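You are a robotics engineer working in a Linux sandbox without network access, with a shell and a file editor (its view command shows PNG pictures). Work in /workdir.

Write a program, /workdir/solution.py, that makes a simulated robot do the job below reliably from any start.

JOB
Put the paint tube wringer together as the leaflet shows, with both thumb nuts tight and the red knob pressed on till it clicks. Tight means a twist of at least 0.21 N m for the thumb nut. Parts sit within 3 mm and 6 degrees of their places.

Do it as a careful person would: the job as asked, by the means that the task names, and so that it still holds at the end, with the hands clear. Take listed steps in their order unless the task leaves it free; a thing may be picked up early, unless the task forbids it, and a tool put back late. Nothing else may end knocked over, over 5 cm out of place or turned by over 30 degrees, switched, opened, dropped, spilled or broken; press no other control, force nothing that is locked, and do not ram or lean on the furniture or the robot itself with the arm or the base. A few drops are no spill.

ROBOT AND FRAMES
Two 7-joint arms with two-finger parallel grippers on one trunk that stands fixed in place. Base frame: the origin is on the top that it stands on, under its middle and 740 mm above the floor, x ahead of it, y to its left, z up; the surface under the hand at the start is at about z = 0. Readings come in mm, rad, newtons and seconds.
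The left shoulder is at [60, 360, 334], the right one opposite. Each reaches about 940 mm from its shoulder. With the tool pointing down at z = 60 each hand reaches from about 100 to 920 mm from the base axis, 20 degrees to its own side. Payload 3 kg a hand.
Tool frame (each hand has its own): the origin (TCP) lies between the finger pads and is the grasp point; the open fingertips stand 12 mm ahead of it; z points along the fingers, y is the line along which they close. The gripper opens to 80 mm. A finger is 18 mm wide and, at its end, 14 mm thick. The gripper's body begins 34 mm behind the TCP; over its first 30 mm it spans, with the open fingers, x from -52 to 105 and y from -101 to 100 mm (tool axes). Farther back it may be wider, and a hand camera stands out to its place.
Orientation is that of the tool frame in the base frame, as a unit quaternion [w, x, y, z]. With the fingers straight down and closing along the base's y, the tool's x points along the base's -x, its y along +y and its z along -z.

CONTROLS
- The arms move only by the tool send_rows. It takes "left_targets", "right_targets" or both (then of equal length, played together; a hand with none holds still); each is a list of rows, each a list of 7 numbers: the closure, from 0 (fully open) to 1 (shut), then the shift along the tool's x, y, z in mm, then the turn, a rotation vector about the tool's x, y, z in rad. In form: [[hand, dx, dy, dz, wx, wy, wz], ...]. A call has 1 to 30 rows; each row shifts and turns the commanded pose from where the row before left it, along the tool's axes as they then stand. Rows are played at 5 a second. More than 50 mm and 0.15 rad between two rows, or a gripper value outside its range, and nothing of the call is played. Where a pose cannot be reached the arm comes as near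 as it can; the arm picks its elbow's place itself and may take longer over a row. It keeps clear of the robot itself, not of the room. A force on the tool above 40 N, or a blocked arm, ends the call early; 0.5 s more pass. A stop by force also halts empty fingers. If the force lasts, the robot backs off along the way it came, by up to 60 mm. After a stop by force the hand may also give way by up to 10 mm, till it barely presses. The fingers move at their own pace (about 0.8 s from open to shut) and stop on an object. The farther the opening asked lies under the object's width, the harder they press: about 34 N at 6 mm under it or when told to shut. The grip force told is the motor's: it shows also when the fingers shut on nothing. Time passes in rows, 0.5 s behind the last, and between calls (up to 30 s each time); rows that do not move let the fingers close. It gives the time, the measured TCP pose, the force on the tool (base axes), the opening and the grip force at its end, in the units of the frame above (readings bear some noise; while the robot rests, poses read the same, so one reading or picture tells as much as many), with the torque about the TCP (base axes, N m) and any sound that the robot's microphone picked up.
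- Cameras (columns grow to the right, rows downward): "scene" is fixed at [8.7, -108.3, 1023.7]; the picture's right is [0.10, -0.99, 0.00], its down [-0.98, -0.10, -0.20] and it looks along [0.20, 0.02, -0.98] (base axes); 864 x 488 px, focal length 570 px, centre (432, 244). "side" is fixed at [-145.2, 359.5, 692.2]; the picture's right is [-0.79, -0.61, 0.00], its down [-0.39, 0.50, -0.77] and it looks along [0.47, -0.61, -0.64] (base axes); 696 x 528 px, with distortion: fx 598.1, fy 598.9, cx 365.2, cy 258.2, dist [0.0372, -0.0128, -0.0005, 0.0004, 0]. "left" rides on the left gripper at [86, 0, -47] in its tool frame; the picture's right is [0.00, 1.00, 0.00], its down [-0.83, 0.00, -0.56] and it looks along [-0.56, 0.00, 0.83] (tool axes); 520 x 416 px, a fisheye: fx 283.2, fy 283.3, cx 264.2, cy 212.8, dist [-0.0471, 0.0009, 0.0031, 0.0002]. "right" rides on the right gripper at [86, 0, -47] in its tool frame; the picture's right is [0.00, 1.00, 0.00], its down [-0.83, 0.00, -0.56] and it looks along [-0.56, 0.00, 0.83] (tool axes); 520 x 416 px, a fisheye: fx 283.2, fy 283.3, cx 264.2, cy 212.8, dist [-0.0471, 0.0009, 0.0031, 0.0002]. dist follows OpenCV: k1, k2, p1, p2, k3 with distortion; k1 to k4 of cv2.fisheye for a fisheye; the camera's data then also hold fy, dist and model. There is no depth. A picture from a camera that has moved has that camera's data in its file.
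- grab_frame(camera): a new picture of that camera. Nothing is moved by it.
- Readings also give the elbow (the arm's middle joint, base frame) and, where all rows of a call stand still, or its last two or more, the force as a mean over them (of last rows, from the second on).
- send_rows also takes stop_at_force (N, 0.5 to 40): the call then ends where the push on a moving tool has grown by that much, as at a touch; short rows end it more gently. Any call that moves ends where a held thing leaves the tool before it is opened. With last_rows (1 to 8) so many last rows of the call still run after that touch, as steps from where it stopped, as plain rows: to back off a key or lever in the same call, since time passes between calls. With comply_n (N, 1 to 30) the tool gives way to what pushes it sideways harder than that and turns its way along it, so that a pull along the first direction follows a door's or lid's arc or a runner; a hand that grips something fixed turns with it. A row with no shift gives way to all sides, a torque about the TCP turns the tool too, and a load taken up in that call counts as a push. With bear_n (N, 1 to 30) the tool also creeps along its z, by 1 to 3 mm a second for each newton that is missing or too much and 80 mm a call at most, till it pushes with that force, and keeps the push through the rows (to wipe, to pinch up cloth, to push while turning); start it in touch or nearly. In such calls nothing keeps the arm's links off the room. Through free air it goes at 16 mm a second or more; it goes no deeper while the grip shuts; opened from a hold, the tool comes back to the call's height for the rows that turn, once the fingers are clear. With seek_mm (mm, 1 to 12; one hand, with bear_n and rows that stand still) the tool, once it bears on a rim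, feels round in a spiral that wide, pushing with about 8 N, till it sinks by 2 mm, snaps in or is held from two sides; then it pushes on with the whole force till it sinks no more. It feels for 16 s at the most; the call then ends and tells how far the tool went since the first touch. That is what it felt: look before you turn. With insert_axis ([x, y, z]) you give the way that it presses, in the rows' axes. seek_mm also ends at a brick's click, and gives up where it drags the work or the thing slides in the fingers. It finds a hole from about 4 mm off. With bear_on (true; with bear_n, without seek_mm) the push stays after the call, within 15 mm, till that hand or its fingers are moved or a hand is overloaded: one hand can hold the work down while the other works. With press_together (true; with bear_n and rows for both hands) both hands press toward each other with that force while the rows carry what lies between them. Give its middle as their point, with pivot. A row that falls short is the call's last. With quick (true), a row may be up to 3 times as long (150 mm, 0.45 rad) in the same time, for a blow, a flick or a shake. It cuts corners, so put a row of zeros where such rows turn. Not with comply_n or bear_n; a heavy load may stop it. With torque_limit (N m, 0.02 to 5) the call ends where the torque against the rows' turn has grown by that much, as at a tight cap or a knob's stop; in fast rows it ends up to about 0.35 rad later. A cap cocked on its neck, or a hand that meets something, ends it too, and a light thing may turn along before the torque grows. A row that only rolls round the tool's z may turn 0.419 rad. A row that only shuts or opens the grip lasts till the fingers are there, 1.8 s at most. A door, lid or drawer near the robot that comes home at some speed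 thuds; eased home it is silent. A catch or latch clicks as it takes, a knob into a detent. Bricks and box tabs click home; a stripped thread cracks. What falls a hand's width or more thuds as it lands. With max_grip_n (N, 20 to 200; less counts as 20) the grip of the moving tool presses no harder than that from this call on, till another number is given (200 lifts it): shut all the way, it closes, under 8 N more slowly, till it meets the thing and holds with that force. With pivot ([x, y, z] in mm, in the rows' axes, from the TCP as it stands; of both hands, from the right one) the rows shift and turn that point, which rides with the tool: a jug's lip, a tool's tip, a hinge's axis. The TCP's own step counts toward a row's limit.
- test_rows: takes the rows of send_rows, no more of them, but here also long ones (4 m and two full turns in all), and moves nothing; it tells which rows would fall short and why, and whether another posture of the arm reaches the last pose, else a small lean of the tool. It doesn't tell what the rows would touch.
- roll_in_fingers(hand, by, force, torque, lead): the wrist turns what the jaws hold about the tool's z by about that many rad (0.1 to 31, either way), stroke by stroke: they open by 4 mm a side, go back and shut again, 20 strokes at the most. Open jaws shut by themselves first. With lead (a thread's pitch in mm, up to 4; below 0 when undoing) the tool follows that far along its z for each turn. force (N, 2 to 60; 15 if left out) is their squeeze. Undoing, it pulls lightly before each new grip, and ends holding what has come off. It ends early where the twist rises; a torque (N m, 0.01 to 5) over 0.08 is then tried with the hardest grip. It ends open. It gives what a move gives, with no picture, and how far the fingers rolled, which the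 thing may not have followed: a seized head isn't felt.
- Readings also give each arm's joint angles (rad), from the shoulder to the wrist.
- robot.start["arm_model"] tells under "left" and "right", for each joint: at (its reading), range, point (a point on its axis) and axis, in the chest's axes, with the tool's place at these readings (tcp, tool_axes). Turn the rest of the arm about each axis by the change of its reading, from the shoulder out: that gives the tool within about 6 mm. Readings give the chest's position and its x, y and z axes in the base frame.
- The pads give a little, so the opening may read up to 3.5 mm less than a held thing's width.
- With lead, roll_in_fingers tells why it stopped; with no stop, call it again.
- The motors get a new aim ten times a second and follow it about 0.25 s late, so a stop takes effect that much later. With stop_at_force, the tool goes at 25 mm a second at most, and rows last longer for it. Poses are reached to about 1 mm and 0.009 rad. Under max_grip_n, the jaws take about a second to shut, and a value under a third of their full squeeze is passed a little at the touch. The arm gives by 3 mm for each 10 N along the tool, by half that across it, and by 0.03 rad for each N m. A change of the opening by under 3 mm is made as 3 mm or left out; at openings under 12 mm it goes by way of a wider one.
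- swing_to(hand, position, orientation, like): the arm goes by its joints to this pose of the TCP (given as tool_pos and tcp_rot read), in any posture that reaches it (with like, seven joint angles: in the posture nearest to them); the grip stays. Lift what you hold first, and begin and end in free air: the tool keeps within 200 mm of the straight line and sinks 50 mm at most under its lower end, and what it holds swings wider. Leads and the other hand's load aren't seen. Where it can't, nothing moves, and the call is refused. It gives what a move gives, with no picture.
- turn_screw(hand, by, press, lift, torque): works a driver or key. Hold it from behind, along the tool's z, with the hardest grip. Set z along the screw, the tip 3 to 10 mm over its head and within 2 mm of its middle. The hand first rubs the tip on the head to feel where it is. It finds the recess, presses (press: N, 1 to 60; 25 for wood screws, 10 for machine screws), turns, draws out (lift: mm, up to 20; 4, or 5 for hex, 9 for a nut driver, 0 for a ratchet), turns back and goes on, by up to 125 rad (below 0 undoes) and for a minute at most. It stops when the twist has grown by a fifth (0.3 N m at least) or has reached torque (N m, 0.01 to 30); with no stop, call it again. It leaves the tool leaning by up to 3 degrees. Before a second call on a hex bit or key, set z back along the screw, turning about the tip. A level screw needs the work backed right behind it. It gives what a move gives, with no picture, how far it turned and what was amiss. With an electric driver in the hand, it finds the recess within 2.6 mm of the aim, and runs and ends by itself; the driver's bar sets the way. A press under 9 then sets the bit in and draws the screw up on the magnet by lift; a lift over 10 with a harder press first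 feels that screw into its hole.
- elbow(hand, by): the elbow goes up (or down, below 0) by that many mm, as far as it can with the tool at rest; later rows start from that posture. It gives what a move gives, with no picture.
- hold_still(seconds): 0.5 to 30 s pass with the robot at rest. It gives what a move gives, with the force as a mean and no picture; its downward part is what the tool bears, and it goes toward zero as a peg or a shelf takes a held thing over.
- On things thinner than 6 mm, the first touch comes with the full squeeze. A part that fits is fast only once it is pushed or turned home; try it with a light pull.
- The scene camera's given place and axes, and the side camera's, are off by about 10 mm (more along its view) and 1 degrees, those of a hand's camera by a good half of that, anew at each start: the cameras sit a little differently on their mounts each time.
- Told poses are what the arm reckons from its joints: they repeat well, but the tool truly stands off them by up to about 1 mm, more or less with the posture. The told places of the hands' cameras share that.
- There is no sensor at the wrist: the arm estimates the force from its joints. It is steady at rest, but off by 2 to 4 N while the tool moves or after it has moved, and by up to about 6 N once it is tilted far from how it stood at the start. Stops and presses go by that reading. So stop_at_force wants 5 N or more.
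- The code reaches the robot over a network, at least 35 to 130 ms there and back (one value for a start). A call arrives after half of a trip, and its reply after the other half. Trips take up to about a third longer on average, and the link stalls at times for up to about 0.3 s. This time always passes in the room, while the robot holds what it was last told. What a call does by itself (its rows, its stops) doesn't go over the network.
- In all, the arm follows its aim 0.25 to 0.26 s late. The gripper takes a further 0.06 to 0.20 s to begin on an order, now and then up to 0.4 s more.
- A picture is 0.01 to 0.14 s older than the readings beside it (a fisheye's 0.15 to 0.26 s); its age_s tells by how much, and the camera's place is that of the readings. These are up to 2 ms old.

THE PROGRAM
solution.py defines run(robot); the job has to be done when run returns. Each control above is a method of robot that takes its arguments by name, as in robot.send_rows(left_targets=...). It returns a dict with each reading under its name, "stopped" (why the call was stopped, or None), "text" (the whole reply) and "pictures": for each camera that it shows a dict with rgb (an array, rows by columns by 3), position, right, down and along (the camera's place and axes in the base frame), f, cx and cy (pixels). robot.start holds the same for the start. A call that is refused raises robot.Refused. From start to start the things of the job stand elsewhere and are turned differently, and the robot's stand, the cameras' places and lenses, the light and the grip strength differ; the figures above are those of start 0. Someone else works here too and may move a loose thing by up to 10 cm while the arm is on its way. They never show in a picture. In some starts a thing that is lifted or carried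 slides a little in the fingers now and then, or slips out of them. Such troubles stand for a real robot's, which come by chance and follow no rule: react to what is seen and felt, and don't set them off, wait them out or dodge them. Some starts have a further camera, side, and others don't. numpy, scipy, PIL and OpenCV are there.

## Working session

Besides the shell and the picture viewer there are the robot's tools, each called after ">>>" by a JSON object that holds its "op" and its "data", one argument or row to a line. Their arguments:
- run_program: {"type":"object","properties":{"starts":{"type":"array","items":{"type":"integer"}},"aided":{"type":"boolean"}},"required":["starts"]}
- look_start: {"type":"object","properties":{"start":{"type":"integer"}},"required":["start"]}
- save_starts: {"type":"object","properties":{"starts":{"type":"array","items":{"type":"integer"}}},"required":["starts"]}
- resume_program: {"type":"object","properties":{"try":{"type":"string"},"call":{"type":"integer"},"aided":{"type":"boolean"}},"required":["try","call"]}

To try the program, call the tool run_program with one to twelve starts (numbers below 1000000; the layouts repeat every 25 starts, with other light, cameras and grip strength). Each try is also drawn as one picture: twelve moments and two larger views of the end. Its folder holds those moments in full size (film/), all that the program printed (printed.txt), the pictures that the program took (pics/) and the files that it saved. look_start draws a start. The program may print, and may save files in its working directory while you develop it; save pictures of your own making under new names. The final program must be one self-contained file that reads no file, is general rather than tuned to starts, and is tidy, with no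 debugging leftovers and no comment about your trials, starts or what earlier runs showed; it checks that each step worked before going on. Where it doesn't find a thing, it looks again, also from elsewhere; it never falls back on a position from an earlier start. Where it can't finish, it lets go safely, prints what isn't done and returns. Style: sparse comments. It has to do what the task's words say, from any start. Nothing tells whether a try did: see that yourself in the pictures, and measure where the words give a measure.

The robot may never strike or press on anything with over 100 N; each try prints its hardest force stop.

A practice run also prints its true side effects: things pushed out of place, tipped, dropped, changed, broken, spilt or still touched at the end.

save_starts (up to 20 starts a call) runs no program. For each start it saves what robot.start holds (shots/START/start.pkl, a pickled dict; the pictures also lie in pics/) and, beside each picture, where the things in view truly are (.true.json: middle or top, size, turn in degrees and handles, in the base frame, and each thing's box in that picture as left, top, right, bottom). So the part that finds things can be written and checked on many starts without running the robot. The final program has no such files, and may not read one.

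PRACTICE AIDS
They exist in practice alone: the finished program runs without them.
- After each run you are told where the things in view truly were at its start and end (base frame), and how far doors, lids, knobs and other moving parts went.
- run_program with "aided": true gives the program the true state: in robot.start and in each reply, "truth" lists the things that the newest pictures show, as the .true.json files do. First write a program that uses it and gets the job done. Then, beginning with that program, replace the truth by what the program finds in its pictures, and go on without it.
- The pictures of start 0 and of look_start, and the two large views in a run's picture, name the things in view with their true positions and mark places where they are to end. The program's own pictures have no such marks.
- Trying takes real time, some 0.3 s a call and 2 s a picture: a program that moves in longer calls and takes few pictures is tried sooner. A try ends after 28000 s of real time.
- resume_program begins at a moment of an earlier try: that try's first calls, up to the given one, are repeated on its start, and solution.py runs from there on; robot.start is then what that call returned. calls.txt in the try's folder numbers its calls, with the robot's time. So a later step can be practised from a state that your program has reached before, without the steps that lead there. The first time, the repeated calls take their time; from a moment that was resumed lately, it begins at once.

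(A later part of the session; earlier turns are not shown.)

```bash
cd /workdir; cat src/c_*.py src/d_*.py src/e_*.py
```

```text
# ---------------------------------------------------------------- clearances

FAR = 60.0


class Boxes:
    """Oriented boxes, each given as (x0, x1, y0, y1, z0, z1)."""

    def __init__(self, *spans, poses=None, halves=None):
        if poses is None:
            spans = np.array(spans, float).reshape(-1, 3, 2)
            poses, halves = pose(spans.mean(2)), np.ptp(spans, axis=2) / 2
        self.poses, self.halves = poses, halves

    def at(self, t, grow=0.0):
        return Boxes(poses=t @ self.poses, halves=self.halves + grow)

    def __add__(self, other):
        return Boxes(poses=np.concatenate([self.poses, other.poses]), halves=np.concatenate([self.halves, other.halves]))

    def distances(self, point):
        return ball_gaps(point[None, None], 0, self.poses, self.halves)[0, 0]

    def without_near(self, point, distance):
        keep = self.distances(point) > distance
        return Boxes(poses=self.poses[keep], halves=self.halves[keep])

    def lowest(self, tools):
        riding = tools[:, None] @ self.poses
        return (riding[..., 2, 3] - (np.abs(riding[..., 2, :3]) * self.halves).sum(-1)).min(1)

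    def hide(self, points, eye):
        """Which points have a box between them and the eye."""
        rotations = self.poses[:, :3, :3]
        start = (eye - self.poses[:, None, :3, 3]) @ rotations
        with np.errstate(all='ignore'):
            a, b = ((side * self.halves[:, None] - start) / ((points - eye) @ rotations) for side in (1, -1))
        return (np.minimum(a, b).max(2, initial=0) < np.maximum(a, b).min(2, initial=0.995)).any(0)


CAMERA_AT = (86, 0, -47)
HAND_BODY = (Boxes((-20, 20, -100, 100, -46, -34), (-24, 24, -102, 102, -70, -46), (-31, 31, -102, 102, -100, -70),
                   (-40, 40, -80, 80, -155, -100), (-52, -24, -19, 19, -79, -43))
             + Boxes((-13, 13, -22, 22, -15, 15)).at(shift(87, 0, -62) @ spin(EY, -34))
             + Boxes((-28, 28, -6, 6, -5, 5)).at(shift(52, 0, -79) @ spin(EY, -22)))


def finger_boxes(opening):
    return Boxes(*[(-x, x, s * (opening / 2 + y0), s * (opening / 2 + y1), z0, z1) for s in (1, -1)
                   for x, y0, y1, z0, z1 in ((9, 0, 14, -7, 12), (10, 6, 21, -18, -7), (11, 12, 28, -34, -18))])


def table_gap(tools, opening):
    """Room to spare over the table; the fingers, whose height is well known, need less than the body."""
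    return np.minimum(HAND_BODY.lowest(tools) - 3, 5 * finger_boxes(opening).lowest(tools) - 5)


def squeeze(gap):
    return 5 * (1 - np.minimum(gap / 8, 1)) ** 2


def ball_gaps(centres, radii, poses, halves):
    """Gaps from balls (n, b) to boxes (n, k) or (k), as an array (n, b, k)."""
    local = (centres[:, None] - poses[..., None, :3, 3]) @ poses[..., :3, :3]
    outside = np.maximum(np.abs(local) - halves[:, None], 0)
    return (np.sqrt((outside ** 2).sum(-1)) - radii).transpose(0, 2, 1)


def box_gaps(tools, moving, fixed):
    """Least gap, by separating axes, between boxes riding on each tool pose and fixed boxes."""
    if len(tools) > 500:
        return np.r_[box_gaps(tools[:500], moving, fixed), box_gaps(tools[500:], moving, fixed)]
    riding = tools[:, None] @ moving.poses
    near = ball_gaps(riding[..., :3, 3], np.linalg.norm(moving.halves, axis=1), fixed.poses, fixed.halves)
    n, i, j = np.nonzero(near < FAR / 2)
    a, b, ha, hb = riding[n, i], fixed.poses[j], moving.halves[i], fixed.halves[j]
    back = a[:, :3, :3].transpose(0, 2, 1)
    r, t = back @ b[:, :3, :3], rotate(back, b[:, :3, 3] - a[:, :3, 3])
    size = np.abs(r)
    one, two = [1, 2, 0], [2, 0, 1]
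    faces = np.maximum(np.abs(t) - ha - rotate(size, hb),
                       np.abs(rotate(r.transpose(0, 2, 1), t)) - hb - rotate(size.transpose(0, 2, 1), ha))
    edges = (np.abs(t[:, two, None] * r[:, one] - t[:, one, None] * r[:, two])
             - ha[:, one, None] * size[:, two] - ha[:, two, None] * size[:, one]
             - hb[:, None, one] * size[:, :, two] - hb[:, None, two] * size[:, :, one])
    edges = np.where(size < 0.999, edges / np.sqrt(np.maximum(1 - r * r, 1e-6)), -FAR)
    near[n, i, j] = np.maximum(faces.max(1), edges.max((1, 2)))
    return np.minimum(near.min((1, 2)), FAR)


class Space:
    """What one arm, with a given hand shape, has to keep clear of."""

    def __init__(self, arm, other, obstacles, hand):
        self.chain, self.obstacles, self.hand = arm.chain, obstacles, hand
        self.other = (other.chain.balls(other.chain.links(other.q)),
                      other.chain.ball_radius + np.where(other.chain.ball_link > 0, 18, 0))
        self.obstacles += HAND_BODY.at(other.tool, 25)

    def hand_gap(self, tools):
        foot = self.chain.ball_link == 0
        centres = np.r_[self.other[0], self.chain.ball_at[foot]]
        radii = np.r_[self.other[1], self.chain.ball_radius[foot]]
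        robot = ball_gaps(centres[None], radii, tools[:, None] @ self.hand.poses, self.hand.halves).min((1, 2))
        return np.minimum(box_gaps(tools, self.hand, self.obstacles), robot)

    def arm_gap(self, q):
        chain = self.chain
        links = chain.links(q)
        balls, radii = chain.balls(links), chain.ball_radius
        moving = chain.ball_link > 1
        room = ball_gaps(balls[:, moving], radii[moving], self.obstacles.poses, self.obstacles.halves)
        other = np.linalg.norm(balls[:, moving, None] - self.other[0], axis=-1) - radii[moving, None] - self.other[1]
        own = (np.linalg.norm(balls[:, chain.far, None] - balls[:, None, chain.trunk], axis=-1)
               - radii[chain.far, None] - radii[chain.trunk])
        hand = ball_gaps(balls[:, chain.upper], radii[chain.upper],
                         (links[:, 7] @ chain.tool)[:, None] @ self.hand.poses, self.hand.halves)
        gaps = [room.min((1, 2)) - 10, other.min((1, 2)), own.min((1, 2)), hand.min((1, 2)) - 8]
        return np.minimum(np.min(gaps, 0), FAR)

    def gap(self, q):
        return np.minimum(self.arm_gap(q), self.hand_gap(self.chain.forward(q)))

    def ways(self, path):
        """Postures at the start of a straight-lined tool path that can follow it, and their costs."""
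        chain = self.chain
        q = chain.postures(path[0])
        q = q[chain.margin(q) > 0.02]
        if len(q):
            q = q[self.arm_gap(q) > 0]
        if not len(q):
            return q, np.zeros(0)
        poses = sampled(path, 14)
        track = chain.follow(q, poses)
        margin = chain.margin(track).min(1)
        stride = np.abs(np.diff(track, axis=1)).max((1, 2), initial=0)
        good = (np.abs(chain.forward(track) - poses).max((1, 2, 3)) < 0.3) & (stride < 0.3)
        q, track, margin, stride = q[good], track[good], margin[good], stride[good]
        if not len(q):
            return q, np.zeros(0)
        gap = np.min([self.arm_gap(track[:, i]) for i in {0, len(poses) // 2, len(poses) - 1}], 0)
        elbow = chain.balls(chain.links(q))[:, chain.ball_link == 3, 2].min(1)
        cost = (6 * (1 - np.minimum(margin / 0.2, 1)) ** 2 + 4 * (margin < 0.02) + 4 * (1 - np.minimum(gap / 30, 1)) ** 2
                + 15 * np.maximum(stride - 0.08, 0) + np.maximum(560 - elbow, 0) / 120)
        return q[gap > 0], cost[gap > 0]

    def route(self, start, goal, loaded, random):
        """Joint waypoints from one posture to another, with more room the farther from both ends."""
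        chain = self.chain
        ends = np.array([start, goal])
        end_gaps, end_tools = self.gap(ends), chain.forward(ends)[:, :3, 3]
        low = np.minimum(end_tools.min(0) - 10, (-20, -np.inf, 120))
        high = np.maximum(end_tools.max(0) + 10, (np.inf, np.inf, 620))

        def free(a, b):
            n = int(np.abs(b - a).max() / 0.035) + 2
            line = a + np.linspace(0, 1, n)[:, None] * (b - a)
            for q in (line[::6], line):
                tools = chain.forward(q)
                away = np.linalg.norm(tools[:, None, :3, 3] - end_tools, axis=2)
                need = np.minimum((np.minimum(0.7 * end_gaps, end_gaps - 1) + 0.1 * away).min(1), 22)
                if ((tools[:, 2, 2] > 0).any() or (tools[:, :3, 3] < low).any() or (tools[:, :3, 3] > high).any()
                        or (self.gap(q) < need).any()):
                    return False
            return True

        line = chain.forward(np.linspace(start, goal, 11))[:, :3, 3]
        tame = np.linalg.norm(line - np.linspace(*end_tools, 11), axis=1).max() < (45 if loaded else 150)
        if tame and free(start, goal):
            return [goal]
        for height, bow in sorted(product((100, 150, 200, 270), (0, 70, 140)), key=sum):
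            path = chain.arc(start, goal, height, bow)
            if all(free(a, b) for a, b in zip([start] + path, path)):
                return path
        if free(start, goal):
            return [goal]
        trees = [[[start]], [[goal]]]
        for i in range(700):
            grown, other = trees[i % 2], trees[1 - i % 2]
            aim = start + random.random() * (goal - start) + random.normal(size=7) * random.uniform(0.1, 1.0)
            aim = np.clip(aim, chain.low + 0.03, chain.high - 0.03)
            near = min(grown, key=lambda branch: np.linalg.norm(branch[-1] - aim))
            aim = near[-1] + (aim - near[-1]) * min(1, random.uniform(0.15, 1.0) / np.linalg.norm(aim - near[-1]))
            if not free(near[-1], aim):
                continue
            grown.append(near + [aim])
            meet = min(other, key=lambda branch: np.linalg.norm(branch[-1] - aim))
            if free(aim, meet[-1]):
                path = grown[-1] + meet[::-1]
                path = path[::-1] if i % 2 else path
                out, at = [], 0
                while at < len(path) - 1:
                    at = next(k for k in range(len(path) - 1, at, -1) if k == at + 1 or free(path[at], path[k]))
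                    out.append(path[at])
                return out
        return None


# ---------------------------------------------------------------- arm control

class Arm:
    def __init__(self, robot, side):
        self.robot, self.side = robot, side
        self.chain = Chain(robot.start, side)
        self.lens = np.eye(4)
        self.calibrated = False
        self.parked = np.eye(4)
        self.closure = 0.0
        self.held = self.in_hand = self.as_taken = self.held_width = None
        self.way_out = []
        self.clicked = False
        self.read(robot.start)

    def read(self, reply):
        self.reply = reply
        w, x, y, z = reply[self.side + '_tcp_rot']
        self.tool = pose(reply[self.side + '_tool_pos'], Rotation.from_quat([x, y, z, w]).as_matrix())
        self.q = np.array(reply[self.side + '_joint angles'])
        self.width = reply[self.side + '_gripper_width']
        self.force = np.array(reply[self.side + '_wrist_force'])
        heard = reply.get('text', '').partition('heard:')[2].partition('\n')[0]
        self.clicked |= 'click' in heard or 'snap' in heard
        return reply['stopped']

    def rows(self, waypoints, speed):
        rows, at = [], self.tool
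        for target in waypoints:
            distance, angle = apart(at, target)
            n = max(1, int(np.ceil(max(distance / (speed / 5), angle / min(8, speed / 10)))))
            for i in range(n):
                step = inverse(between(at, target, i / n)) @ between(at, target, (i + 1) / n)
                rows.append([self.closure, *step[:3, 3].tolist(), *rotvec(step[:3, :3]).tolist()])
            at = target
        return rows

    def play(self, rows, **options):
        for i in range(0, len(rows), 30):
            if self.read(self.robot.send_rows(**{self.side + '_targets': rows[i:i + 30]}, **options)):
                break
        return self.reply['stopped']

    def still(self, count=1):
        return [[self.closure] + [0.0] * 6] * count

    def move(self, *waypoints, speed=100, **options):
        return self.play(self.rows(waypoints, speed) + self.still(), **options)

    def feel_to(self, target, force=8.0):
        """Goes on gently, and fails at a touch well short of the target."""
        self.way_out.append(self.tool)
        if self.move(target, speed=50, stop_at_force=force) and apart(self.tool, target)[0] > 2.5:
            raise Failed(f'the {self.side} hand met something on its way')

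    def back_out(self):
        while self.way_out:
            target = self.way_out.pop()
            if self.move(target, speed=50, stop_at_force=15):
                self.move(target, speed=25, stop_at_force=25)

    def settle_at(self, target, speed, tolerance):
        for attempt in range(5):
            if self.move(target, speed=speed):
                raise Failed(f'the {self.side} hand was stopped: {self.reply["stopped"]}')
            if max(apart(self.tool, target)) < tolerance + 0.1 * attempt:
                return
        if max(apart(self.tool, target)) > 2:
            raise Failed(f'the {self.side} hand cannot reach its pose')

    def can_follow(self, waypoints):
        text = self.robot.test_rows(**{self.side + '_targets': self.rows(waypoints, 100)[:30]})['text']
        return 'would fall short' not in text

    def open_to(self, width, **options):
        self.closure = float(np.clip(1 - width / 80, 0, 1))
        self.play(self.still(), **options)

    def press(self, way, force, seek):
        self.play(self.still(10), bear_n=force, seek_mm=seek, insert_axis=(way @ self.tool[:3, :3]).tolist())

    def roll(self, **options):
        """Turns what is between the fingers clockwise, and tells whether the torque asked for was reached."""
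        stopped = self.read(self.robot.roll_in_fingers(hand=self.side, **options))
        self.closure = 1 - self.width / 80
        print('  roll:', options, self.tool[2, 3], self.reply.get('fingers rolled'), stopped)  # dbg
        return 'torque asked for' in str(stopped)

    def swing(self, q, target=None):
        """Goes straight in joint space, in hops short enough for the arm to make no detour. Tells if it got there."""
        chain, line = self.chain, np.linspace(self.q, q, 11)
        track = chain.forward(line)[:, :3, 3]
        bulge = np.linalg.norm(track - np.linspace(track[0], track[-1], 11), axis=1).max()
        if bulge < 100 and track[:, 2].min() > min(track[0, 2], track[-1, 2]) - 25:
            goal = chain.forward(q) if target is None else target
            x, y, z, w = Rotation.from_matrix(goal[:3, :3]).as_quat().tolist()
            try:
                if self.read(self.robot.swing_to(hand=self.side, position=goal[:3, 3].tolist(),
                                                 orientation=[w, x, y, z], like=q.tolist())):
                    raise Failed(f'the {self.side} arm was stopped: {self.reply["stopped"]}')
                reached, wanted = chain.balls(chain.links(np.array([self.q, q])))
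                return np.linalg.norm(reached - wanted, axis=1).max() < 60
            except self.robot.Refused:
                if np.abs(q - self.q).max() < 0.3:
                    return False
        return self.swing(line[5]) and self.swing(q, target)

    def links(self):
        upper = self.chain.ball_link > 0
        return Boxes(poses=pose(self.chain.balls(self.chain.links(self.q))[upper]),
                     halves=np.outer(self.chain.ball_radius[upper], [0.85] * 3))


# ---------------------------------------------------------------- shapes

class Piece:
    """A convex prism or cone over an outline; a rim is only an edge, such as the mouth of a hole."""

    def __init__(self, outline, start, end, along_y=False, smooth=False, rim=False, taper=1.0):
        outline = np.asarray(outline, float)
        n, middle = len(outline), outline.mean(0)
        a, b = np.c_[outline, np.full(n, start)], np.c_[middle + taper * (outline - middle), np.full(n, end)]
        out, up = np.cross(np.roll(a, -1, 0) - a, b - a), np.tile(EZ * np.sign(end - start), (n, 1))
        out *= np.sign(((a - a.mean(0)) * out).sum()) / np.linalg.norm(out, axis=1)[:, None]
        order = [0, 2, 1] if along_y else [0, 1, 2]
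        self.rim, self.round = rim, smooth
        self.corners = np.r_[a, b][:, order]
        self.normals = np.r_[out, up[:1], -up[:1]][:, order]
        self.levels = np.r_[(out * a).sum(1), up[0] @ b[0], -up[0] @ a[0]]
        edges = [np.stack([b, np.roll(b, -1, 0), up if rim else out, up], 1)]
        if not rim:
            edges += [np.stack([a, np.roll(a, -1, 0), out, -up], 1), np.stack([a, b, out, np.roll(out, 1, 0)], 1)]
        self.edges = np.concatenate(edges)[..., order]
        self.smooth = (np.arange(len(self.edges)) >= 2 * n) & smooth


def ring(x, y, radius, n=24):
    angles = np.arange(n) * 2 * np.pi / n
    return np.c_[x + radius * np.cos(angles), y + radius * np.sin(angles)]


def cuboid(x0, x1, y0, y1, z0, z1):
    return Piece([(x0, y0), (x1, y0), (x1, y1), (x0, y1)], z0, z1)


def rod(x, y, radius, start, end, along_y=False, end_radius=None):
    return Piece(ring(x, y, radius), start, end, along_y, smooth=True, taper=(end_radius or radius) / radius)


def hole(x, y, radius, inside, mouth, along_y=False):
    return Piece(ring(x, y, radius, 16), inside, mouth, along_y, rim=True)


class Shape:
    """A union of pieces, with points spread along its outer edges. A turn about its axis does not show."""

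    def __init__(self, pieces, step, axis=None):
        self.axis = axis
        self.solids = [piece for piece in pieces if not piece.rim]
        columns = []
        for piece in pieces:
            start, end = piece.edges[:, 0], piece.edges[:, 1]
            length = np.linalg.norm(end - start, axis=1)
            counts = np.maximum(1, np.round(length / step)).astype(int)
            edge = np.repeat(np.arange(len(counts)), counts)
            points = start[edge] + (end - start)[edge] * np.concatenate([(np.arange(n) + 0.5) / n for n in counts])[:, None]
            keep = np.ones(len(points), bool)
            for solid in self.solids:
                if solid is not piece and not piece.rim:
                    keep &= (points @ solid.normals.T - solid.levels).max(1) > (-0.05 if piece.round else 0.05)
            edge = edge[keep]
            columns.append((points[keep], ((end - start) / length[:, None])[edge], piece.edges[edge, 2:], piece.smooth[edge]))
        self.points, self.tangents, self.faces, self.smooth = (np.concatenate(c) for c in zip(*columns))
        self.corners = np.concatenate([solid.corners for solid in self.solids])
        self.cores = np.concatenate([0.4 * solid.corners.mean(0) + 0.6 * solid.corners[::len(solid.corners) // 8][:8]
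                                     for solid in self.solids])
        self.middle = (self.corners.min(0) + self.corners.max(0)) / 2
        self.radius = np.linalg.norm(self.corners - self.middle, axis=1).max()

    def hides(self, points, eye):
        hidden = np.zeros(len(points), bool)
        rays = eye - points
        for solid in self.solids:
            slope = rays @ solid.normals.T
            with np.errstate(all='ignore'):
                t = (solid.levels - 0.08 - points @ solid.normals.T) / slope
            hidden |= np.where(slope < 0, t, 0).max(1) < np.where(slope > 0, t, 1).min(1)
        return hidden

    def facing(self, eye):
        front = np.einsum('nfi,ni->nf', self.faces, eye - self.points) > 0
        index = np.flatnonzero(np.where(self.smooth, front[:, 0] != front[:, 1], front.any(1)))
        return index[~self.hides(self.points[index], eye)]


# The frame's origin lies on the table under the middle of the rollers; y runs along them.
SIDES = (1, -1)
TOP, STUD_X, STUD_Y, STUD_TOP, PEG_X, PEG_Y, PEG_TOP = 91.0, 17.0, 45.0, 110.0, -43.0, 17.0, 57.3
FRAME_SHAPE = Shape(
    [cuboid(-71.7, 44.7, -74.9, 74.9, 0, 8.4), cuboid(-10.3, 10.3, 49.7, 53.6, 32, 56)]
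    + [Piece([(t * 4.6, 8.4), (t * 4.6, TOP - 3), (t * 6.3, TOP), (t * 25.8, TOP), (t * 25.8, 8.4)], s * 40.4, s * 49.7, True)
       for s in SIDES for t in SIDES]
    + [piece for s in SIDES for piece in (
        cuboid(-4.6, 4.6, s * 40.4, s * 49.7, 8.4, 39.7), rod(s * STUD_X, s * STUD_Y, 3.1, TOP, STUD_TOP - 0.4),
        rod(PEG_X, s * PEG_Y, 7.9, 8.4, 50), rod(PEG_X, s * PEG_Y, 2.2, 50, PEG_TOP))], 2.5)
FRAME_BOXES = Boxes((-72, 45, -75, 75, 0, 8.5), *[(x - 4, x + 4, s * 60, s * 68, 8, 10.5) for x in (-62.4, 33.8) for s in SIDES],
                    (-11, 11, 50, 54, 30, 57), *[span for s in SIDES for span in (
    (-26, -4.5, s * 40, s * 50, 0, TOP), (4.5, 26, s * 40, s * 50, 0, TOP), (-5, 5, s * 40, s * 50, 0, 40),
    (s * STUD_X - 3, s * STUD_X + 3, s * 42, s * 48, TOP, STUD_TOP + 1),
    (PEG_X - 8, PEG_X + 8, s * 9, s * 25, 0, 50), (PEG_X - 3, PEG_X + 3, s * 14, s * 20, 50, PEG_TOP))])
CRADLE_BOXES = Boxes((-50, 50, -49, 49, -24, -18), (-50, 50, 40, 49, -24, 3), (-50, 50, -49, -40, -24, 3))
CHOCK_BOXES = Boxes((-30, 30, -16, 44, -29, -24), (-30, 30, -16, -12.5, -29, -13), (-30, 30, 0.5, 13, -29, -5))
LEAFLET_SHAPE = Shape([Piece([(0, 0), (2, 0), (162, 265), (160, 265)], -210, 210, True)], 8)
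LEAFLET_BOXES = (Boxes((0, 8, -212, 212, 0, 312)).at(spin(EY, 31)) + Boxes((20, 200, -212, 212, 0, 30), (90, 200, -212, 212, 0, 150)))
FOOT_BOXES = Boxes((-156, 8, -96, 96, 0, 16), (-135, 0, -68, 68, 0, 100), (0, 66, -45, 45, 0, 140), (-55, 45, -62, 62, 0, 140))
MAST_BOXES = Boxes((-48, 48, -48, 48, 0, 40), (-110, 66, -32, 32, 40, 85), (-30, 30, -25, 25, 0, 1200))
```

```bash
cd /workdir; cat src/f_*.py src/g_*.py
```

```text
# ---------------------------------------------------------------- the parts

def grip(point, yaw, lean, depth):
    """Tool pose with the given point that far ahead of the TCP; at yaw 0 the fingers close along y."""
    return shift(*point) @ spin(EZ, yaw) @ spin(EY, -lean) @ HAND_DOWN @ shift(z=-depth)


def low_grip(x, y, yaw, lean, tip):
    """A grip whose fingertips end at the given height."""
    angle = np.radians(lean)
    return grip((x, y, tip + 6 * np.cos(angle) + 9 * abs(np.sin(angle))), yaw, lean, 6)


def patch(x=(0, 0), y=(0, 0), z=(0, 0)):
    return np.array(list(product(*(np.linspace(low, high, int((high - low) / 1.5) + 1) for low, high in (x, y, z)))))


class Pinch:
    """A pair of faces that the fingers can close on, given as points midway between them."""

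    def __init__(self, points, yaw, width, cost=0.0):
        self.points, self.yaw, self.width, self.cost = points, yaw, width, cost

    def holds(self, random, count):
        rotations = (turn(EZ, np.radians(self.yaw + 180 * random.integers(2, size=count)))
                     @ turn(EY, random.uniform(-np.pi, np.pi, count)))
        return pose(random.choice(self.points, count), rotations) @ pose(random.uniform((-8, 0, -11), (8, 0, 0), (count, 3)))

    def rate(self, holds, middle):
        """Centres tool poses on the faces. Tells what each costs for a small or lopsided contact, and its skew."""
        local = (self.points - holds[:, None, :3, 3]) @ holds[:, :3, :3]
        touched = (np.abs(local[..., 0]) < 8) & (np.abs(local[..., 2] - 2.5) < 8.5)
        shares = touched / np.maximum(touched.sum(1, keepdims=True), 1)
        contact = np.minimum(touched.sum(1) / (np.abs(self.points - self.points.mean(0)) < 8.3).all(1).sum(), 1)
        costs = self.cost + 4 * (1 - contact) + 50 * (contact < 0.25) + np.linalg.norm(shares @ self.points - middle, axis=1) / 10
        skews = np.cross(holds[:, :3, 1], turn(EZ, np.radians(self.yaw)) @ EY)
        return holds @ pose(np.outer((shares * local[..., 1]).sum(1), EY)), costs, skews


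class Kind:
    """grips: (cost, tool pose, width) fit for mounting; pinches: only fit for shifting or turning the part.
    pick_turns, seat_turns: (cost, turn) that leave the part as good as unchanged.
    entries: (cost, shifts off the seat from free air to where the part is let go).
    rests: (how often it has to be turned before it can be mounted, pose on the table)."""

    def __init__(self, name, colour, shape, boxes, grips, pinches, pick_turns, seat_turns, entries, tilts, holder=None):
        self.name, self.colour, self.shape, self.boxes, self.grips, self.pinches = name, colour, shape, boxes, grips, pinches
        self.pick_turns, self.seat_turns, self.entries = pick_turns, seat_turns, entries
        self.rests = [(stage, shift(z=-carry(tilt, shape.corners)[:, 2].min()) @ tilt) for stage, tilt in tilts]
        self.stocked = self.rests[0][1] if holder is None else shift(z=holder)

    def stage(self, place):
        return max(self.rests, key=lambda rest: max(rest[1][2, :3] @ (place @ twist)[2, :3] for _, twist in self.pick_turns))[0]


def leans(limit):
    return [(0.4 * (lean / 15) ** 2, lean) for lean in range(-limit, limit + 1, 15)]


UPRIGHT = (0, np.eye(4))
HALF_TURNS = [(0, spin(EZ, 0)), (0, spin(EZ, 180))]
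YAWS = [(0, spin(EZ, angle)) for angle in range(0, 360, 15)]
ROLLS = [((angle / 20) ** 2, spin(EY, angle)) for angle in (0, 10, -10, 20, -20, 32, -32, 45, -45)]


def roller(name, end, height, drops):
    shape = Shape([rod(0, 0, 11.9, -35, 35, True)] + [piece for s, tip in ((1, 49.5), (-1, end)) for piece in (
        rod(0, 0, 7.5, s * 35, s * 39.2, True, 3.9), rod(0, 0, 3.9, s * 39.2, s * (tip - 1), True),
        rod(0, 0, 3.9, s * (tip - 1), s * tip, True, 2.9))], 2, EY)
    return Kind(
        name, 'grey', shape, Boxes((-12, 12, -35, 35, -12, 12), (-4, 4, -end, 49.5, -4, 4)),
        [(abs(y) / 15 + abs(lean) / 15, grip((0, y, 0), yaw, lean, 3), 24)
         for yaw in (90, -90) for y in (0, 7, -7, 12, -12) for lean in (0, 8, -8, 20, -20)],
        [Pinch(patch(y=(-30, 30)), 90, 24)], ROLLS, ROLLS,
        [(drop / 4, [shift(0, -0.4, z) for z in (116 - height, 100 - height, drop)]) for drop in drops], [UPRIGHT], 24)


LONG_ROLLER = roller('long roller', 68.2, 44, (0, 6, 11, 16))
SHORT_ROLLER = roller('short roller', 49.5, 68, (0,))
LONG_AXLE = Shape([rod(0, 0, 3.9, -65, -55, True)], 0.2, EY)
BLOCK = Kind(
    'brass block', 'brass',
    Shape([cuboid(-8.9, 8.9, s * 5.35, s * 8.7, 4.1, 18) for s in SIDES] + [cuboid(-4, 4, -5.35, 5.35, 0, 18)], 1),
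    Boxes((-9, 9, -8.6, 8.6, 0, 18)),
    [(cost + tip / 2.5 - 1, low_grip(0, 0, 0, lean, tip), 17) for cost, lean in leans(30) for tip in (2.5, 7)],
    [Pinch(patch(x=(-9, 9), z=(4, 18)), 0, 17), Pinch(patch(y=(-8.5, 8.5), z=(4, 18)), 90, 18, 1)],
    HALF_TURNS, HALF_TURNS, [(drop / 6, [shift(z=40), shift(z=23), shift(z=drop)]) for drop in (4, 8.5)],
    [UPRIGHT, (1, spin(EY, 90)), (1, spin(EX, 90)), (2, spin(EY, 180))])
BRIDGE = Kind(
    'bridge plate', 'blue',
    Shape([Piece([(s * 19.5 + 6.6 * np.cos(a), t * 49.6 + 6.6 * np.sin(a))
                  for k, (s, t) in enumerate(((1, 1), (-1, 1), (-1, -1), (1, -1)))
                  for a in np.pi / 2 * (k + np.arange(4) / 3)], 0, 7.8, smooth=True)]
          + [hole(s * STUD_X, s * STUD_Y, 3.2, *levels) for s in SIDES for levels in ((6.8, 7.8), (1, 0))], 2),
    Boxes((-26, 26, -56, 56, 0, 8)),
    [(2 * cost + abs(y) / 10, low_grip(0, y, 90, lean, 1.3), 52) for y in (0, 15, -15) for cost, lean in leans(30)],
    [Pinch(patch(y=(-45, 45), z=(0, 8)), 90, 52)],
    HALF_TURNS, HALF_TURNS, [(0, [shift(z=36), shift(z=23), shift()])],
    [UPRIGHT, (1, spin(EX, 90)), (2, spin(EX, 180))])
NUT = Kind(
    'thumb nut', 'black',
    Shape([rod(0, 0, 13.7, 4.5, 15), rod(0, 0, 7, 0, 4.5), hole(0, 0, 3.6, 14, 15), hole(0, 0, 3.6, 1, 0)], 1.2, EZ),
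    Boxes((-14, 14, -14, 14, 0, 15)),
    [(0, low_grip(0, 0, 0, 0, 2.5), 28)], [Pinch(patch(x=(-3, 3), z=(5, 14.5)), 0, 28)],
    YAWS, YAWS, [(0, [shift(z=30), shift(z=15), shift()])], [UPRIGHT, (1, spin(EY, 90)), (2, spin(EY, 180))])
GUIDE = Kind(
    'tube guide', 'grey',
    Shape([cuboid(-26, 26, s * 24.9, s * 28, 0, 16) for s in SIDES] + [cuboid(-26, 26, -24.9, 24.9, 0, 6.2)]
          + [hole(0, s * PEG_Y, 3.1, *levels) for s in SIDES for levels in ((5.2, 6.2), (1, 0))], 1.6),
    Boxes((-26, 26, -28, 28, 0, 6), (-26, 26, 25, 28, 0, 16), (-26, 26, -28, -25, 0, 16)),
    [(abs(lean) / 20 - x / 12 + tip / 5, low_grip(x, 0, yaw, lean * s, tip), 56)
     for yaw, s in ((0, 1), (180, -1)) for x in (-5, -10, -15, -19) for lean in (0, 4, 8, 14, 22) for tip in (2, 6)],
    [Pinch(patch(x=(-24, 24), z=(0, 16)), 0, 56), Pinch(patch(y=(-26, 26), z=(0, 6)), 90, 52, 1),
     Pinch(patch((-24, 24), (26.5, 26.5), (6, 16)), 0, 3, 2)],
    HALF_TURNS, HALF_TURNS[:1], [(cost, [shift(x, 0, z), shift(x + 1, 0, 11), shift(z=11), shift()])
                                 for cost, x, z in ((0, -16, 24), (2, -13, 24), (4, -12, 14))],
    [UPRIGHT, (1, spin(EY, 90)), (1, spin(EX, 90)), (2, spin(EY, 180))])
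KNOB = Kind(
    'red knob', 'red',
    Shape([rod(0, 0, 22.6, -11.8, 0, True), rod(0, 0, 8.9, 0, 14, True), hole(0, 0, 5, 13, 14, True)], 1.6, EY),
    Boxes((-24, 24, -12, 0, -24, 24), (-9, 9, 0, 14, -9, 9)),
    [(abs(lean - 25) / 20, grip((0, -8, 0), yaw, s * lean, 6), 47) for yaw, s in ((90, 1), (-90, -1))
     for lean in (10, 17, 25, 35, 45)],
    [Pinch(patch(y=(-11, -1), z=(-4, 4)), 90, 47), Pinch(patch((-8, 8), (-6, -6), (12, 22)), 0, 12, 1)],
    ROLLS + [(4, spin(EY, angle)) for angle in range(60, 301, 30)], ROLLS, [(0, [shift(y=-36), shift(y=-22), shift()])],
    [UPRIGHT, (0, spin(EX, -45)), (0, spin(EX, -90)), (1, spin(EX, 90))], 29)

STEPS = [(LONG_ROLLER, shift(z=44)), (SHORT_ROLLER, shift(z=68)),
         (BLOCK, shift(0, STUD_Y, 72)), (BLOCK, shift(0, -STUD_Y, 72)), (BRIDGE, shift(z=TOP)),
         (NUT, shift(STUD_X, STUD_Y, TOP + 8)), (NUT, shift(-STUD_X, -STUD_Y, TOP + 8)),
         (GUIDE, shift(PEG_X, 0, 50)), (KNOB, shift(0, -67, 44))]


class Part:
    def __init__(self, kind, place):
        self.kind, self.place = kind, place
        self.mounted, self.cleared, self.shifts = False, False, 0

    @property
    def middle(self):
        return carry(self.place, self.kind.shape.middle)


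# ---------------------------------------------------------------- pictures

# Limits of greenness and of warmth.
COLOURS = {'table': (0.125, 9, -0.36, 0.12), 'blue': (-0.12, 9, -9, -0.42), 'red': (-9, -0.2, 0.5, 9),
           'brass': (0.12, 9, 0.25, 9), 'grey': (-0.15, 0.11, -0.32, 0.36), 'black': (-0.18, 0.11, -0.32, 0.7)}


def chroma(rgb):
    """Greenness and warmth of each pixel, with the light's cast taken out by way of the green table."""
    red, green, blue = cv2.split(np.log(cv2.GaussianBlur(rgb.astype(np.float32), (0, 0), 0.8) + 20))
    greenness, warmth = green - (red + blue) / 2, red - blue + 0.13
    table = (greenness > 0.15) & (np.abs(warmth) < 0.35)
    return cv2.merge([greenness, warmth - np.float32(np.median(warmth[table]) if table.mean() > 0.02 else 0)])


class View:
    """A picture from a hand camera, with the pose that the arm had."""

    def __init__(self, picture, arm, other):
        self.arm, self.tool, self.opening = arm, arm.tool, arm.width
        axes = np.array([picture[key] for key in ('right', 'down', 'along')]).T
        self.told = pose(carry(arm.tool, CAMERA_AT), Rotation.from_matrix(axes).as_matrix())
        self.focal = np.array([picture['f'], picture['fy']])
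        self.centre = np.array([picture['cx'], picture['cy']])
        self.distortion = np.r_[picture['dist'][::-1], 1]
        self.rgb = picture['rgb']
        self.tones = cv2.GaussianBlur(16 * np.sqrt(self.rgb.astype(np.float32) + 6), (0, 0), 0.6)
        self.chroma = chroma(self.rgb)
        dx, dy = (cv2.Sobel(self.tones, -1, *order) / 8 for order in ((1, 0), (0, 1)))
        tensor = np.stack([(dx * dx).sum(-1), 2 * (dx * dy).sum(-1), (dy * dy).sum(-1)], -1)
        self.lines = cv2.GaussianBlur(tensor / (tensor[..., :1] + tensor[..., 2:] + 36), (0, 0), 0.8)
        self.robot = ((HAND_BODY + finger_boxes(arm.width)).at(arm.tool) + HAND_BODY.at(other.tool)
                     + arm.links() + other.links()).without_near(self.told[:3, 3], 20)

    @property
    def camera(self):
        return self.told @ self.arm.lens

    def pixels(self, local):
        radius = np.maximum(np.hypot(local[..., 0], local[..., 1]), 1e-9)
        angle = np.arctan2(radius, local[..., 2])
        scale = np.minimum(angle, 1.5) * np.polyval(self.distortion, np.minimum(angle, 1.5) ** 2) / radius
        return local[..., :2] * scale[..., None] * self.focal + self.centre

    def project(self, points):
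        return self.pixels(carry(inverse(self.camera), points))

    def inside(self, pixels, border=4):
        size = np.array(self.rgb.shape[1::-1]) - 1
        return (((pixels > border) & (pixels < size - border)).all(-1)
                & (np.linalg.norm(pixels - size / 2, axis=-1) < 0.53 * size[0]))

    def sees(self, points, blockers):
        seen = self.inside(self.project(points))
        seen[seen] = ~(self.robot + blockers).hide(points[seen], self.camera[:3, 3])
        return seen

    def shows(self, shape, place, blockers):
        return self.sees(carry(place, shape.points[::5]), blockers).mean() > 0.4

    def colour(self, name, pixels):
        """How surely each pixel has the named colour."""
        values, limits = self.sample(self.chroma, pixels), np.reshape(COLOURS[name], (2, 2))
        return np.clip(0.5 + np.minimum(values - limits[:, 0], limits[:, 1] - values).min(-1) / 0.07, 0, 1)

    def sample(self, image, pixels):
        pixels = pixels.astype(np.float32)
        return cv2.remap(image, pixels[..., 0], pixels[..., 1], cv2.INTER_LINEAR, borderMode=cv2.BORDER_REPLICATE)

    def find_edges(self, pixels, normals, reach):
        """Offset along each normal to the most likely edge, and that edge's strength."""
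        steps = np.arange(-reach - 1, reach + 1.01, 0.5)
        lines = pixels[:, None] + normals[:, None] * steps[:, None]
        sideways = (normals[:, ::-1] * [1, -1])[:, None]
        profile = sum(self.sample(self.tones, lines + k * sideways) for k in (-1.3, 0, 1.3)) / 3
        slope = np.linalg.norm(profile[:, 2:] - profile[:, :-2], axis=2)
        before, here, after, steps = slope[:, :-2], slope[:, 1:-1], slope[:, 2:], steps[2:-2]
        peak = (here >= after) & (here > before)
        k = np.argmax(peak * np.minimum(here, 20) * np.exp(-0.5 * (steps / (0.6 * reach)) ** 2), 1)
        a, b, c, found = (array[np.arange(len(k)), k] for array in (before, here, after, peak))
        return steps[k] + 0.5 * np.clip(0.5 * (a - c) / np.minimum(a - 2 * b + c, -1e-6), -1, 1), b * found

    def outline(self, shape, place, blockers):
        """The shape's visible edge points: index, place and slopes of the projection, normals in the picture."""
        local = inverse(self.camera) @ place
        index = shape.facing(inverse(local)[:3, 3])
        index = index[self.sees(carry(place, shape.points[index]), blockers)]
        points = carry(local, shape.points[index])
        slopes = np.stack([self.pixels(points + 0.05 * axis) - self.pixels(points) for axis in np.eye(3)], -1) / 0.05
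        along = rotate(slopes, shape.tangents[index] @ local[:3, :3].T)
        return index, points, slopes, along[:, ::-1] * [1, -1] / np.maximum(np.linalg.norm(along, axis=1), 1e-9)[:, None]

    def match(self, shape, place, pivot, blockers, reach):
        """For the shape's visible edge points: how they move with the pivot and the lens, offsets, weights."""
        index, points, slopes, normals = self.outline(shape, place, blockers)
        if not len(index):
            return np.zeros((0, 12)), np.zeros(0), np.zeros(0)
        # From close by, a pixel is finer than the shape is known.
        grain = max(1, 150 / np.linalg.norm(points.mean(0)))
        offsets, strength = self.find_edges(self.pixels(points), normals, round(2 * grain * reach) / 2)
        push = np.einsum('ni,nij->nj', normals, slopes) / grain
        own = push @ (inverse(self.camera) @ pivot)[:3, :3]
        levers = carry(inverse(pivot) @ self.camera, points)
        jacobian = np.c_[own, np.cross(levers, own), -push, -np.cross(points, push)]
        return jacobian, offsets / grain, np.clip((strength - 2) / 6, 0, 1)

    def evidence(self, shape, colour, place, shifts, blockers):
        """For the shape moved by each shift: sums and counts of edges along it, its colour in it and round it."""
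        index, points, slopes, normals = (column[::1 + len(column) // 150] for column in self.outline(shape, place, blockers))
        cores = carry(place, shape.cores)
        cores = cores[self.sees(cores, blockers)]
        if len(index) < 6 or len(cores) < 3:
            return np.zeros((2, 3, len(shifts)))
        pixels = self.project(carry(self.camera, points) + shifts[:, None])
        edges = (self.sample(self.lines, pixels) * np.c_[normals[:, 0] ** 2, normals.prod(1), normals[:, 1] ** 2]).sum(-1)
        back, aside = inverse(place) @ self.camera, rotate(np.linalg.pinv(slopes), 3 * normals)
        rim = [(pixels + 3 * side * normals)[:, ~shape.hides(carry(back, 3 * (points + side * aside)), back[:3, 3])]
               for side in SIDES]
        layers = (edges, self.colour(colour, self.project(cores + shifts[:, None])),
                  self.colour(colour, np.concatenate(rim + [pixels[:, :1]], 1)))
        return np.array([[layer.sum(1) for layer in layers], [np.full(len(shifts), layer.shape[1]) for layer in layers]])


def twist(t):
    return np.r_[t[:3, 3], rotvec(t[:3, :3])]


def fit(shape, place, views, blockers, spread, reach, pivot=None, expected=None, lens_spread=()):
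    """Fits a shape's edges to the pictures. The spread, in mm and degrees along the pivot's axes, tells how far
    it may lie from where it is expected. With lens_spread the camera's mount is fitted too. Each view gets slack
    for the arm's own error, and along its line of sight for the error in the shape's size.
    Returns the place and the share of its edge points that lie on an edge."""
    arm, expected = views[0].arm, place if expected is None else expected
    pivot = shift(*carry(place, shape.middle)) if pivot is None else pivot
    free, slack = 6 + len(lens_spread), np.zeros((len(views), 3))
    sights = [(carry(place, shape.middle) - view.camera[:3, 3]) @ pivot[:3, :3] * 0.25 / shape.radius for view in views]
    stiffness = inverse(block_diag(
        np.diag(np.r_[spread, lens_spread] * np.tile([1, 1, 1] + [np.pi / 180] * 3, 2)[:free]) ** 2,
        *(np.outer(sight, sight) + np.eye(3) * (0.4 if len(views) > 1 else 0.01) ** 2 for sight in sights)))
    for reach in [r for r in (20, 14, 10, 8, 6, 4, 4, 3, 3) if r <= reach] + [2, 2, 1.5]:
        matches = [view.match(shape, shift(*pivot[:3, :3] @ own) @ place, pivot, blockers, reach) for view, own in zip(views, slack)]
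        jacobian, offsets, strength = (np.concatenate(column) for column in zip(*matches))
        if len(offsets) < 8:
            return expected, 0.0
        trust = np.concatenate([np.full(len(m[1]), min(1, 60 / max(len(m[1]), 1))) for m in matches]) / 0.4 ** 2
        drift = np.r_[np.r_[twist(inverse(pivot) @ place @ inverse(expected) @ pivot), twist(arm.lens)][:free], slack.ravel()]
        jacobian, step = np.c_[jacobian[:, :free], block_diag(*(m[0][:, :3] for m in matches))], np.zeros(len(drift))
        for _ in range(6):
            misfit = offsets - jacobian @ step
            weight = trust * strength / (1 + (misfit / max(0.4, reach / 5)) ** 2)
            step = np.linalg.solve((jacobian.T * weight) @ jacobian + stiffness, jacobian.T @ (weight * offsets) - stiffness @ drift)
        place = pivot @ nudge(step[:6]) @ inverse(pivot) @ place
        slack += step[free:].reshape(-1, 3)
        if shape.axis is not None:
            place = place @ nudge(np.r_[0, 0, 0, shape.axis * (twist(inverse(place) @ expected)[3:] @ shape.axis)])
        if lens_spread:
            arm.lens = arm.lens @ nudge(step[6:12])
    return place, float(np.mean(strength * (np.abs(misfit) < 0.8)))


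# ---------------------------------------------------------------- finding things

CELL = 2.0
RESTING = (30, 30, 0.3, 0.1, 0.1, 300)


class Chart:
    """The pictures laid out on a level plane over a part of the table."""

    def __init__(self, views, blockers, span, height):
        self.views, self.corner = views, np.array(span[::2], float)
        x, y = np.meshgrid(np.arange(span[0], span[1], CELL), np.arange(span[2], span[3], CELL))
        points = np.stack([x, y, np.full_like(x, height)], -1)
        self.pixels, self.weights = [], []
        if not views:
            raise Failed('no camera can get a view of the table')
        for view in views:
            coarse = points[::4, ::4]
            seen = view.sees(coarse.reshape(-1, 3), blockers).reshape(coarse.shape[:2])
            seen = cv2.erode(seen.astype(np.uint8), np.ones((3, 3))).repeat(4, 0).repeat(4, 1)[:len(x), :x.shape[1]]
            rays = view.camera[:3, 3] - points
            self.pixels.append(view.project(points))
            self.weights.append(seen * (rays[..., 2] / (rays ** 2).sum(-1)) ** 3)
        self.weights = np.array(self.weights) / np.maximum(np.sum(self.weights, 0), 1e-30)

    def layers(self, colour):
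        return np.array([view.colour(colour, pixels) for view, pixels in zip(self.views, self.pixels)])

    def blend(self, colour):
        return (self.layers(colour) * self.weights).sum(0).astype(np.float32)

    def bare(self):
        return ((self.layers('table') > 0.5) & (self.weights > 0)).any(0)

    def search(self, image, outlines, yaws, least, count):
        """Best matches of an outline that is filled in the image and clear around: (score, pose)."""
        size = int(max(np.linalg.norm(outline, axis=1).max() for outline in outlines) / CELL) + 5
        scores = []
        for yaw in yaws:
            fill = np.zeros((2 * size + 1,) * 2, np.float32)
            for outline in outlines:
                corners = outline @ turn(EZ, np.radians(yaw))[:2, :2].T / CELL + size
                cv2.fillConvexPoly(fill, cv2.convexHull(np.round(16 * corners).astype(np.int32)), 1, shift=4)
            around = cv2.dilate(fill, np.ones((7, 7))) - fill
            scores.append(cv2.filter2D(image, -1, fill / fill.sum() - around / around.sum(), borderType=cv2.BORDER_REPLICATE))
        best, which, found = np.max(scores, 0), np.argmax(scores, 0), []
        while len(found) < count and best.max() > least:
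            row, column = np.unravel_index(best.argmax(), best.shape)
            found.append(shift(*(self.corner + CELL * np.array([column, row]))) @ spin(EZ, yaws[which[row, column]]))
            cv2.circle(best, (int(column), int(row)), max(11, int(0.6 * size)), 0, -1)
        return found


def likeness(shape, colour, place, views, blockers, shifts=np.zeros((1, 3))):
    """For each shift: the share of edges and how much the shape's colour stands out from what is round it."""
    sums, counts = np.sum([view.evidence(shape, colour, place, shifts, blockers) for view in views], 0)
    edges, within, around = sums / np.maximum(counts, 1)
    return edges, np.maximum(within - 0.6 * around, 0)


def judge(shape, colour, place, views, blockers, spread, reach=4, pivot=None, expected=None):
    """Fits a shape and tells how well edges and colour bear it out, from 0 to 1."""
    place, edges = fit(shape, place, views, blockers, spread, reach, pivot, expected)
    return place, np.sqrt(edges * likeness(shape, colour, place, views, blockers)[1][0])


def locate(shape, colour, guess, views, blockers, span, angle, spread=RESTING, pivot=None):
    """The best place and its score, among shifts over a span of the pivot's x and y and turns about its z."""
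    pivot = shift(*carry(guess, shape.middle)) if pivot is None else pivot
    step = min(np.linalg.norm(view.camera[:3, 3] - pivot[:3, 3]) for view in views) / 120
    xs, ys = (step * np.arange(np.floor(low / step), np.ceil(high / step) + 1) for low, high in (span[:2], span[2:]))
    shifts = np.array([(x, y, 0) for x in xs for y in ys]) @ pivot[:3, :3].T
    turns = int(angle / min(12, 1.5 * np.degrees(step / shape.radius)))
    if shape.axis is not None and abs(pivot[:3, 2] @ guess[:3, :3] @ shape.axis) > 0.9:
        turns = 0
    tries = []
    for yaw in np.linspace(-angle, angle, 2 * turns + 1) if turns else [0]:
        place = pivot @ spin(EZ, yaw) @ inverse(pivot) @ guess
        scores = np.prod(likeness(shape, colour, place, views, blockers, shifts), 0)
        tries.append((scores.max(), shift(*shifts[scores.argmax()]) @ place))
    tries.sort(key=lambda result: -result[0])
    return max((judge(shape, colour, place, views, blockers, spread, 4, pivot, guess if angle < 45 else place)
                for _, place in tries[:3]), key=lambda result: result[1])


def square(half):
    return -half, half, -half, half


def nearest(views, point, blockers, count=3):
    return sorted((view for view in views if view.sees(point[None], blockers)[0]),
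                  key=lambda view: np.linalg.norm(view.camera[:3, 3] - point))[:count]


def identify(kind, guess, views, blockers, half):
    """Locates a part at any heading. The rollers are told apart, and end from end, by the long axle."""
    shape = SHORT_ROLLER.shape if kind is LONG_ROLLER else kind.shape
    near = nearest(views, carry(guess, shape.middle), blockers)
    if not near:
        return guess, 0.0
    place, score = locate(shape, kind.colour, guess, near, blockers, square(half), 90 if shape is SHORT_ROLLER.shape else 180)
    if shape is SHORT_ROLLER.shape:
        ends = [place @ twist for _, twist in HALF_TURNS]
        axles = [np.sqrt(np.prod(likeness(LONG_AXLE, kind.colour, end, nearest(views, carry(end, LONG_AXLE.middle), blockers) or near,
                                          blockers))) for end in ends]
        place, score = ends[np.argmax(axles)], min(score, 1.3 * max(axles) if kind is LONG_ROLLER else 1 - max(axles))
    return place, score * any(view.shows(shape, place, blockers) for view in near)


def detect(kind, rest, views, blockers, span):
    """Places on the table where a part may lie in this rest, as (place, score)."""
    shape, found = kind.shape, []
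    rest = shift(*-carry(rest, shape.middle)[:2]) @ rest
    chart = Chart(views, blockers, span, carry(rest, shape.middle)[2])
    outlines = [carry(rest, solid.corners)[:, :2] for solid in shape.solids]
    for guess in chart.search(chart.blend(kind.colour), outlines, range(0, 360, 15), 0.25, 5):
        found.append(identify(kind, guess @ rest, views, blockers, 16))
        if found[-1][1] > 0.78:
            break
    return found
```

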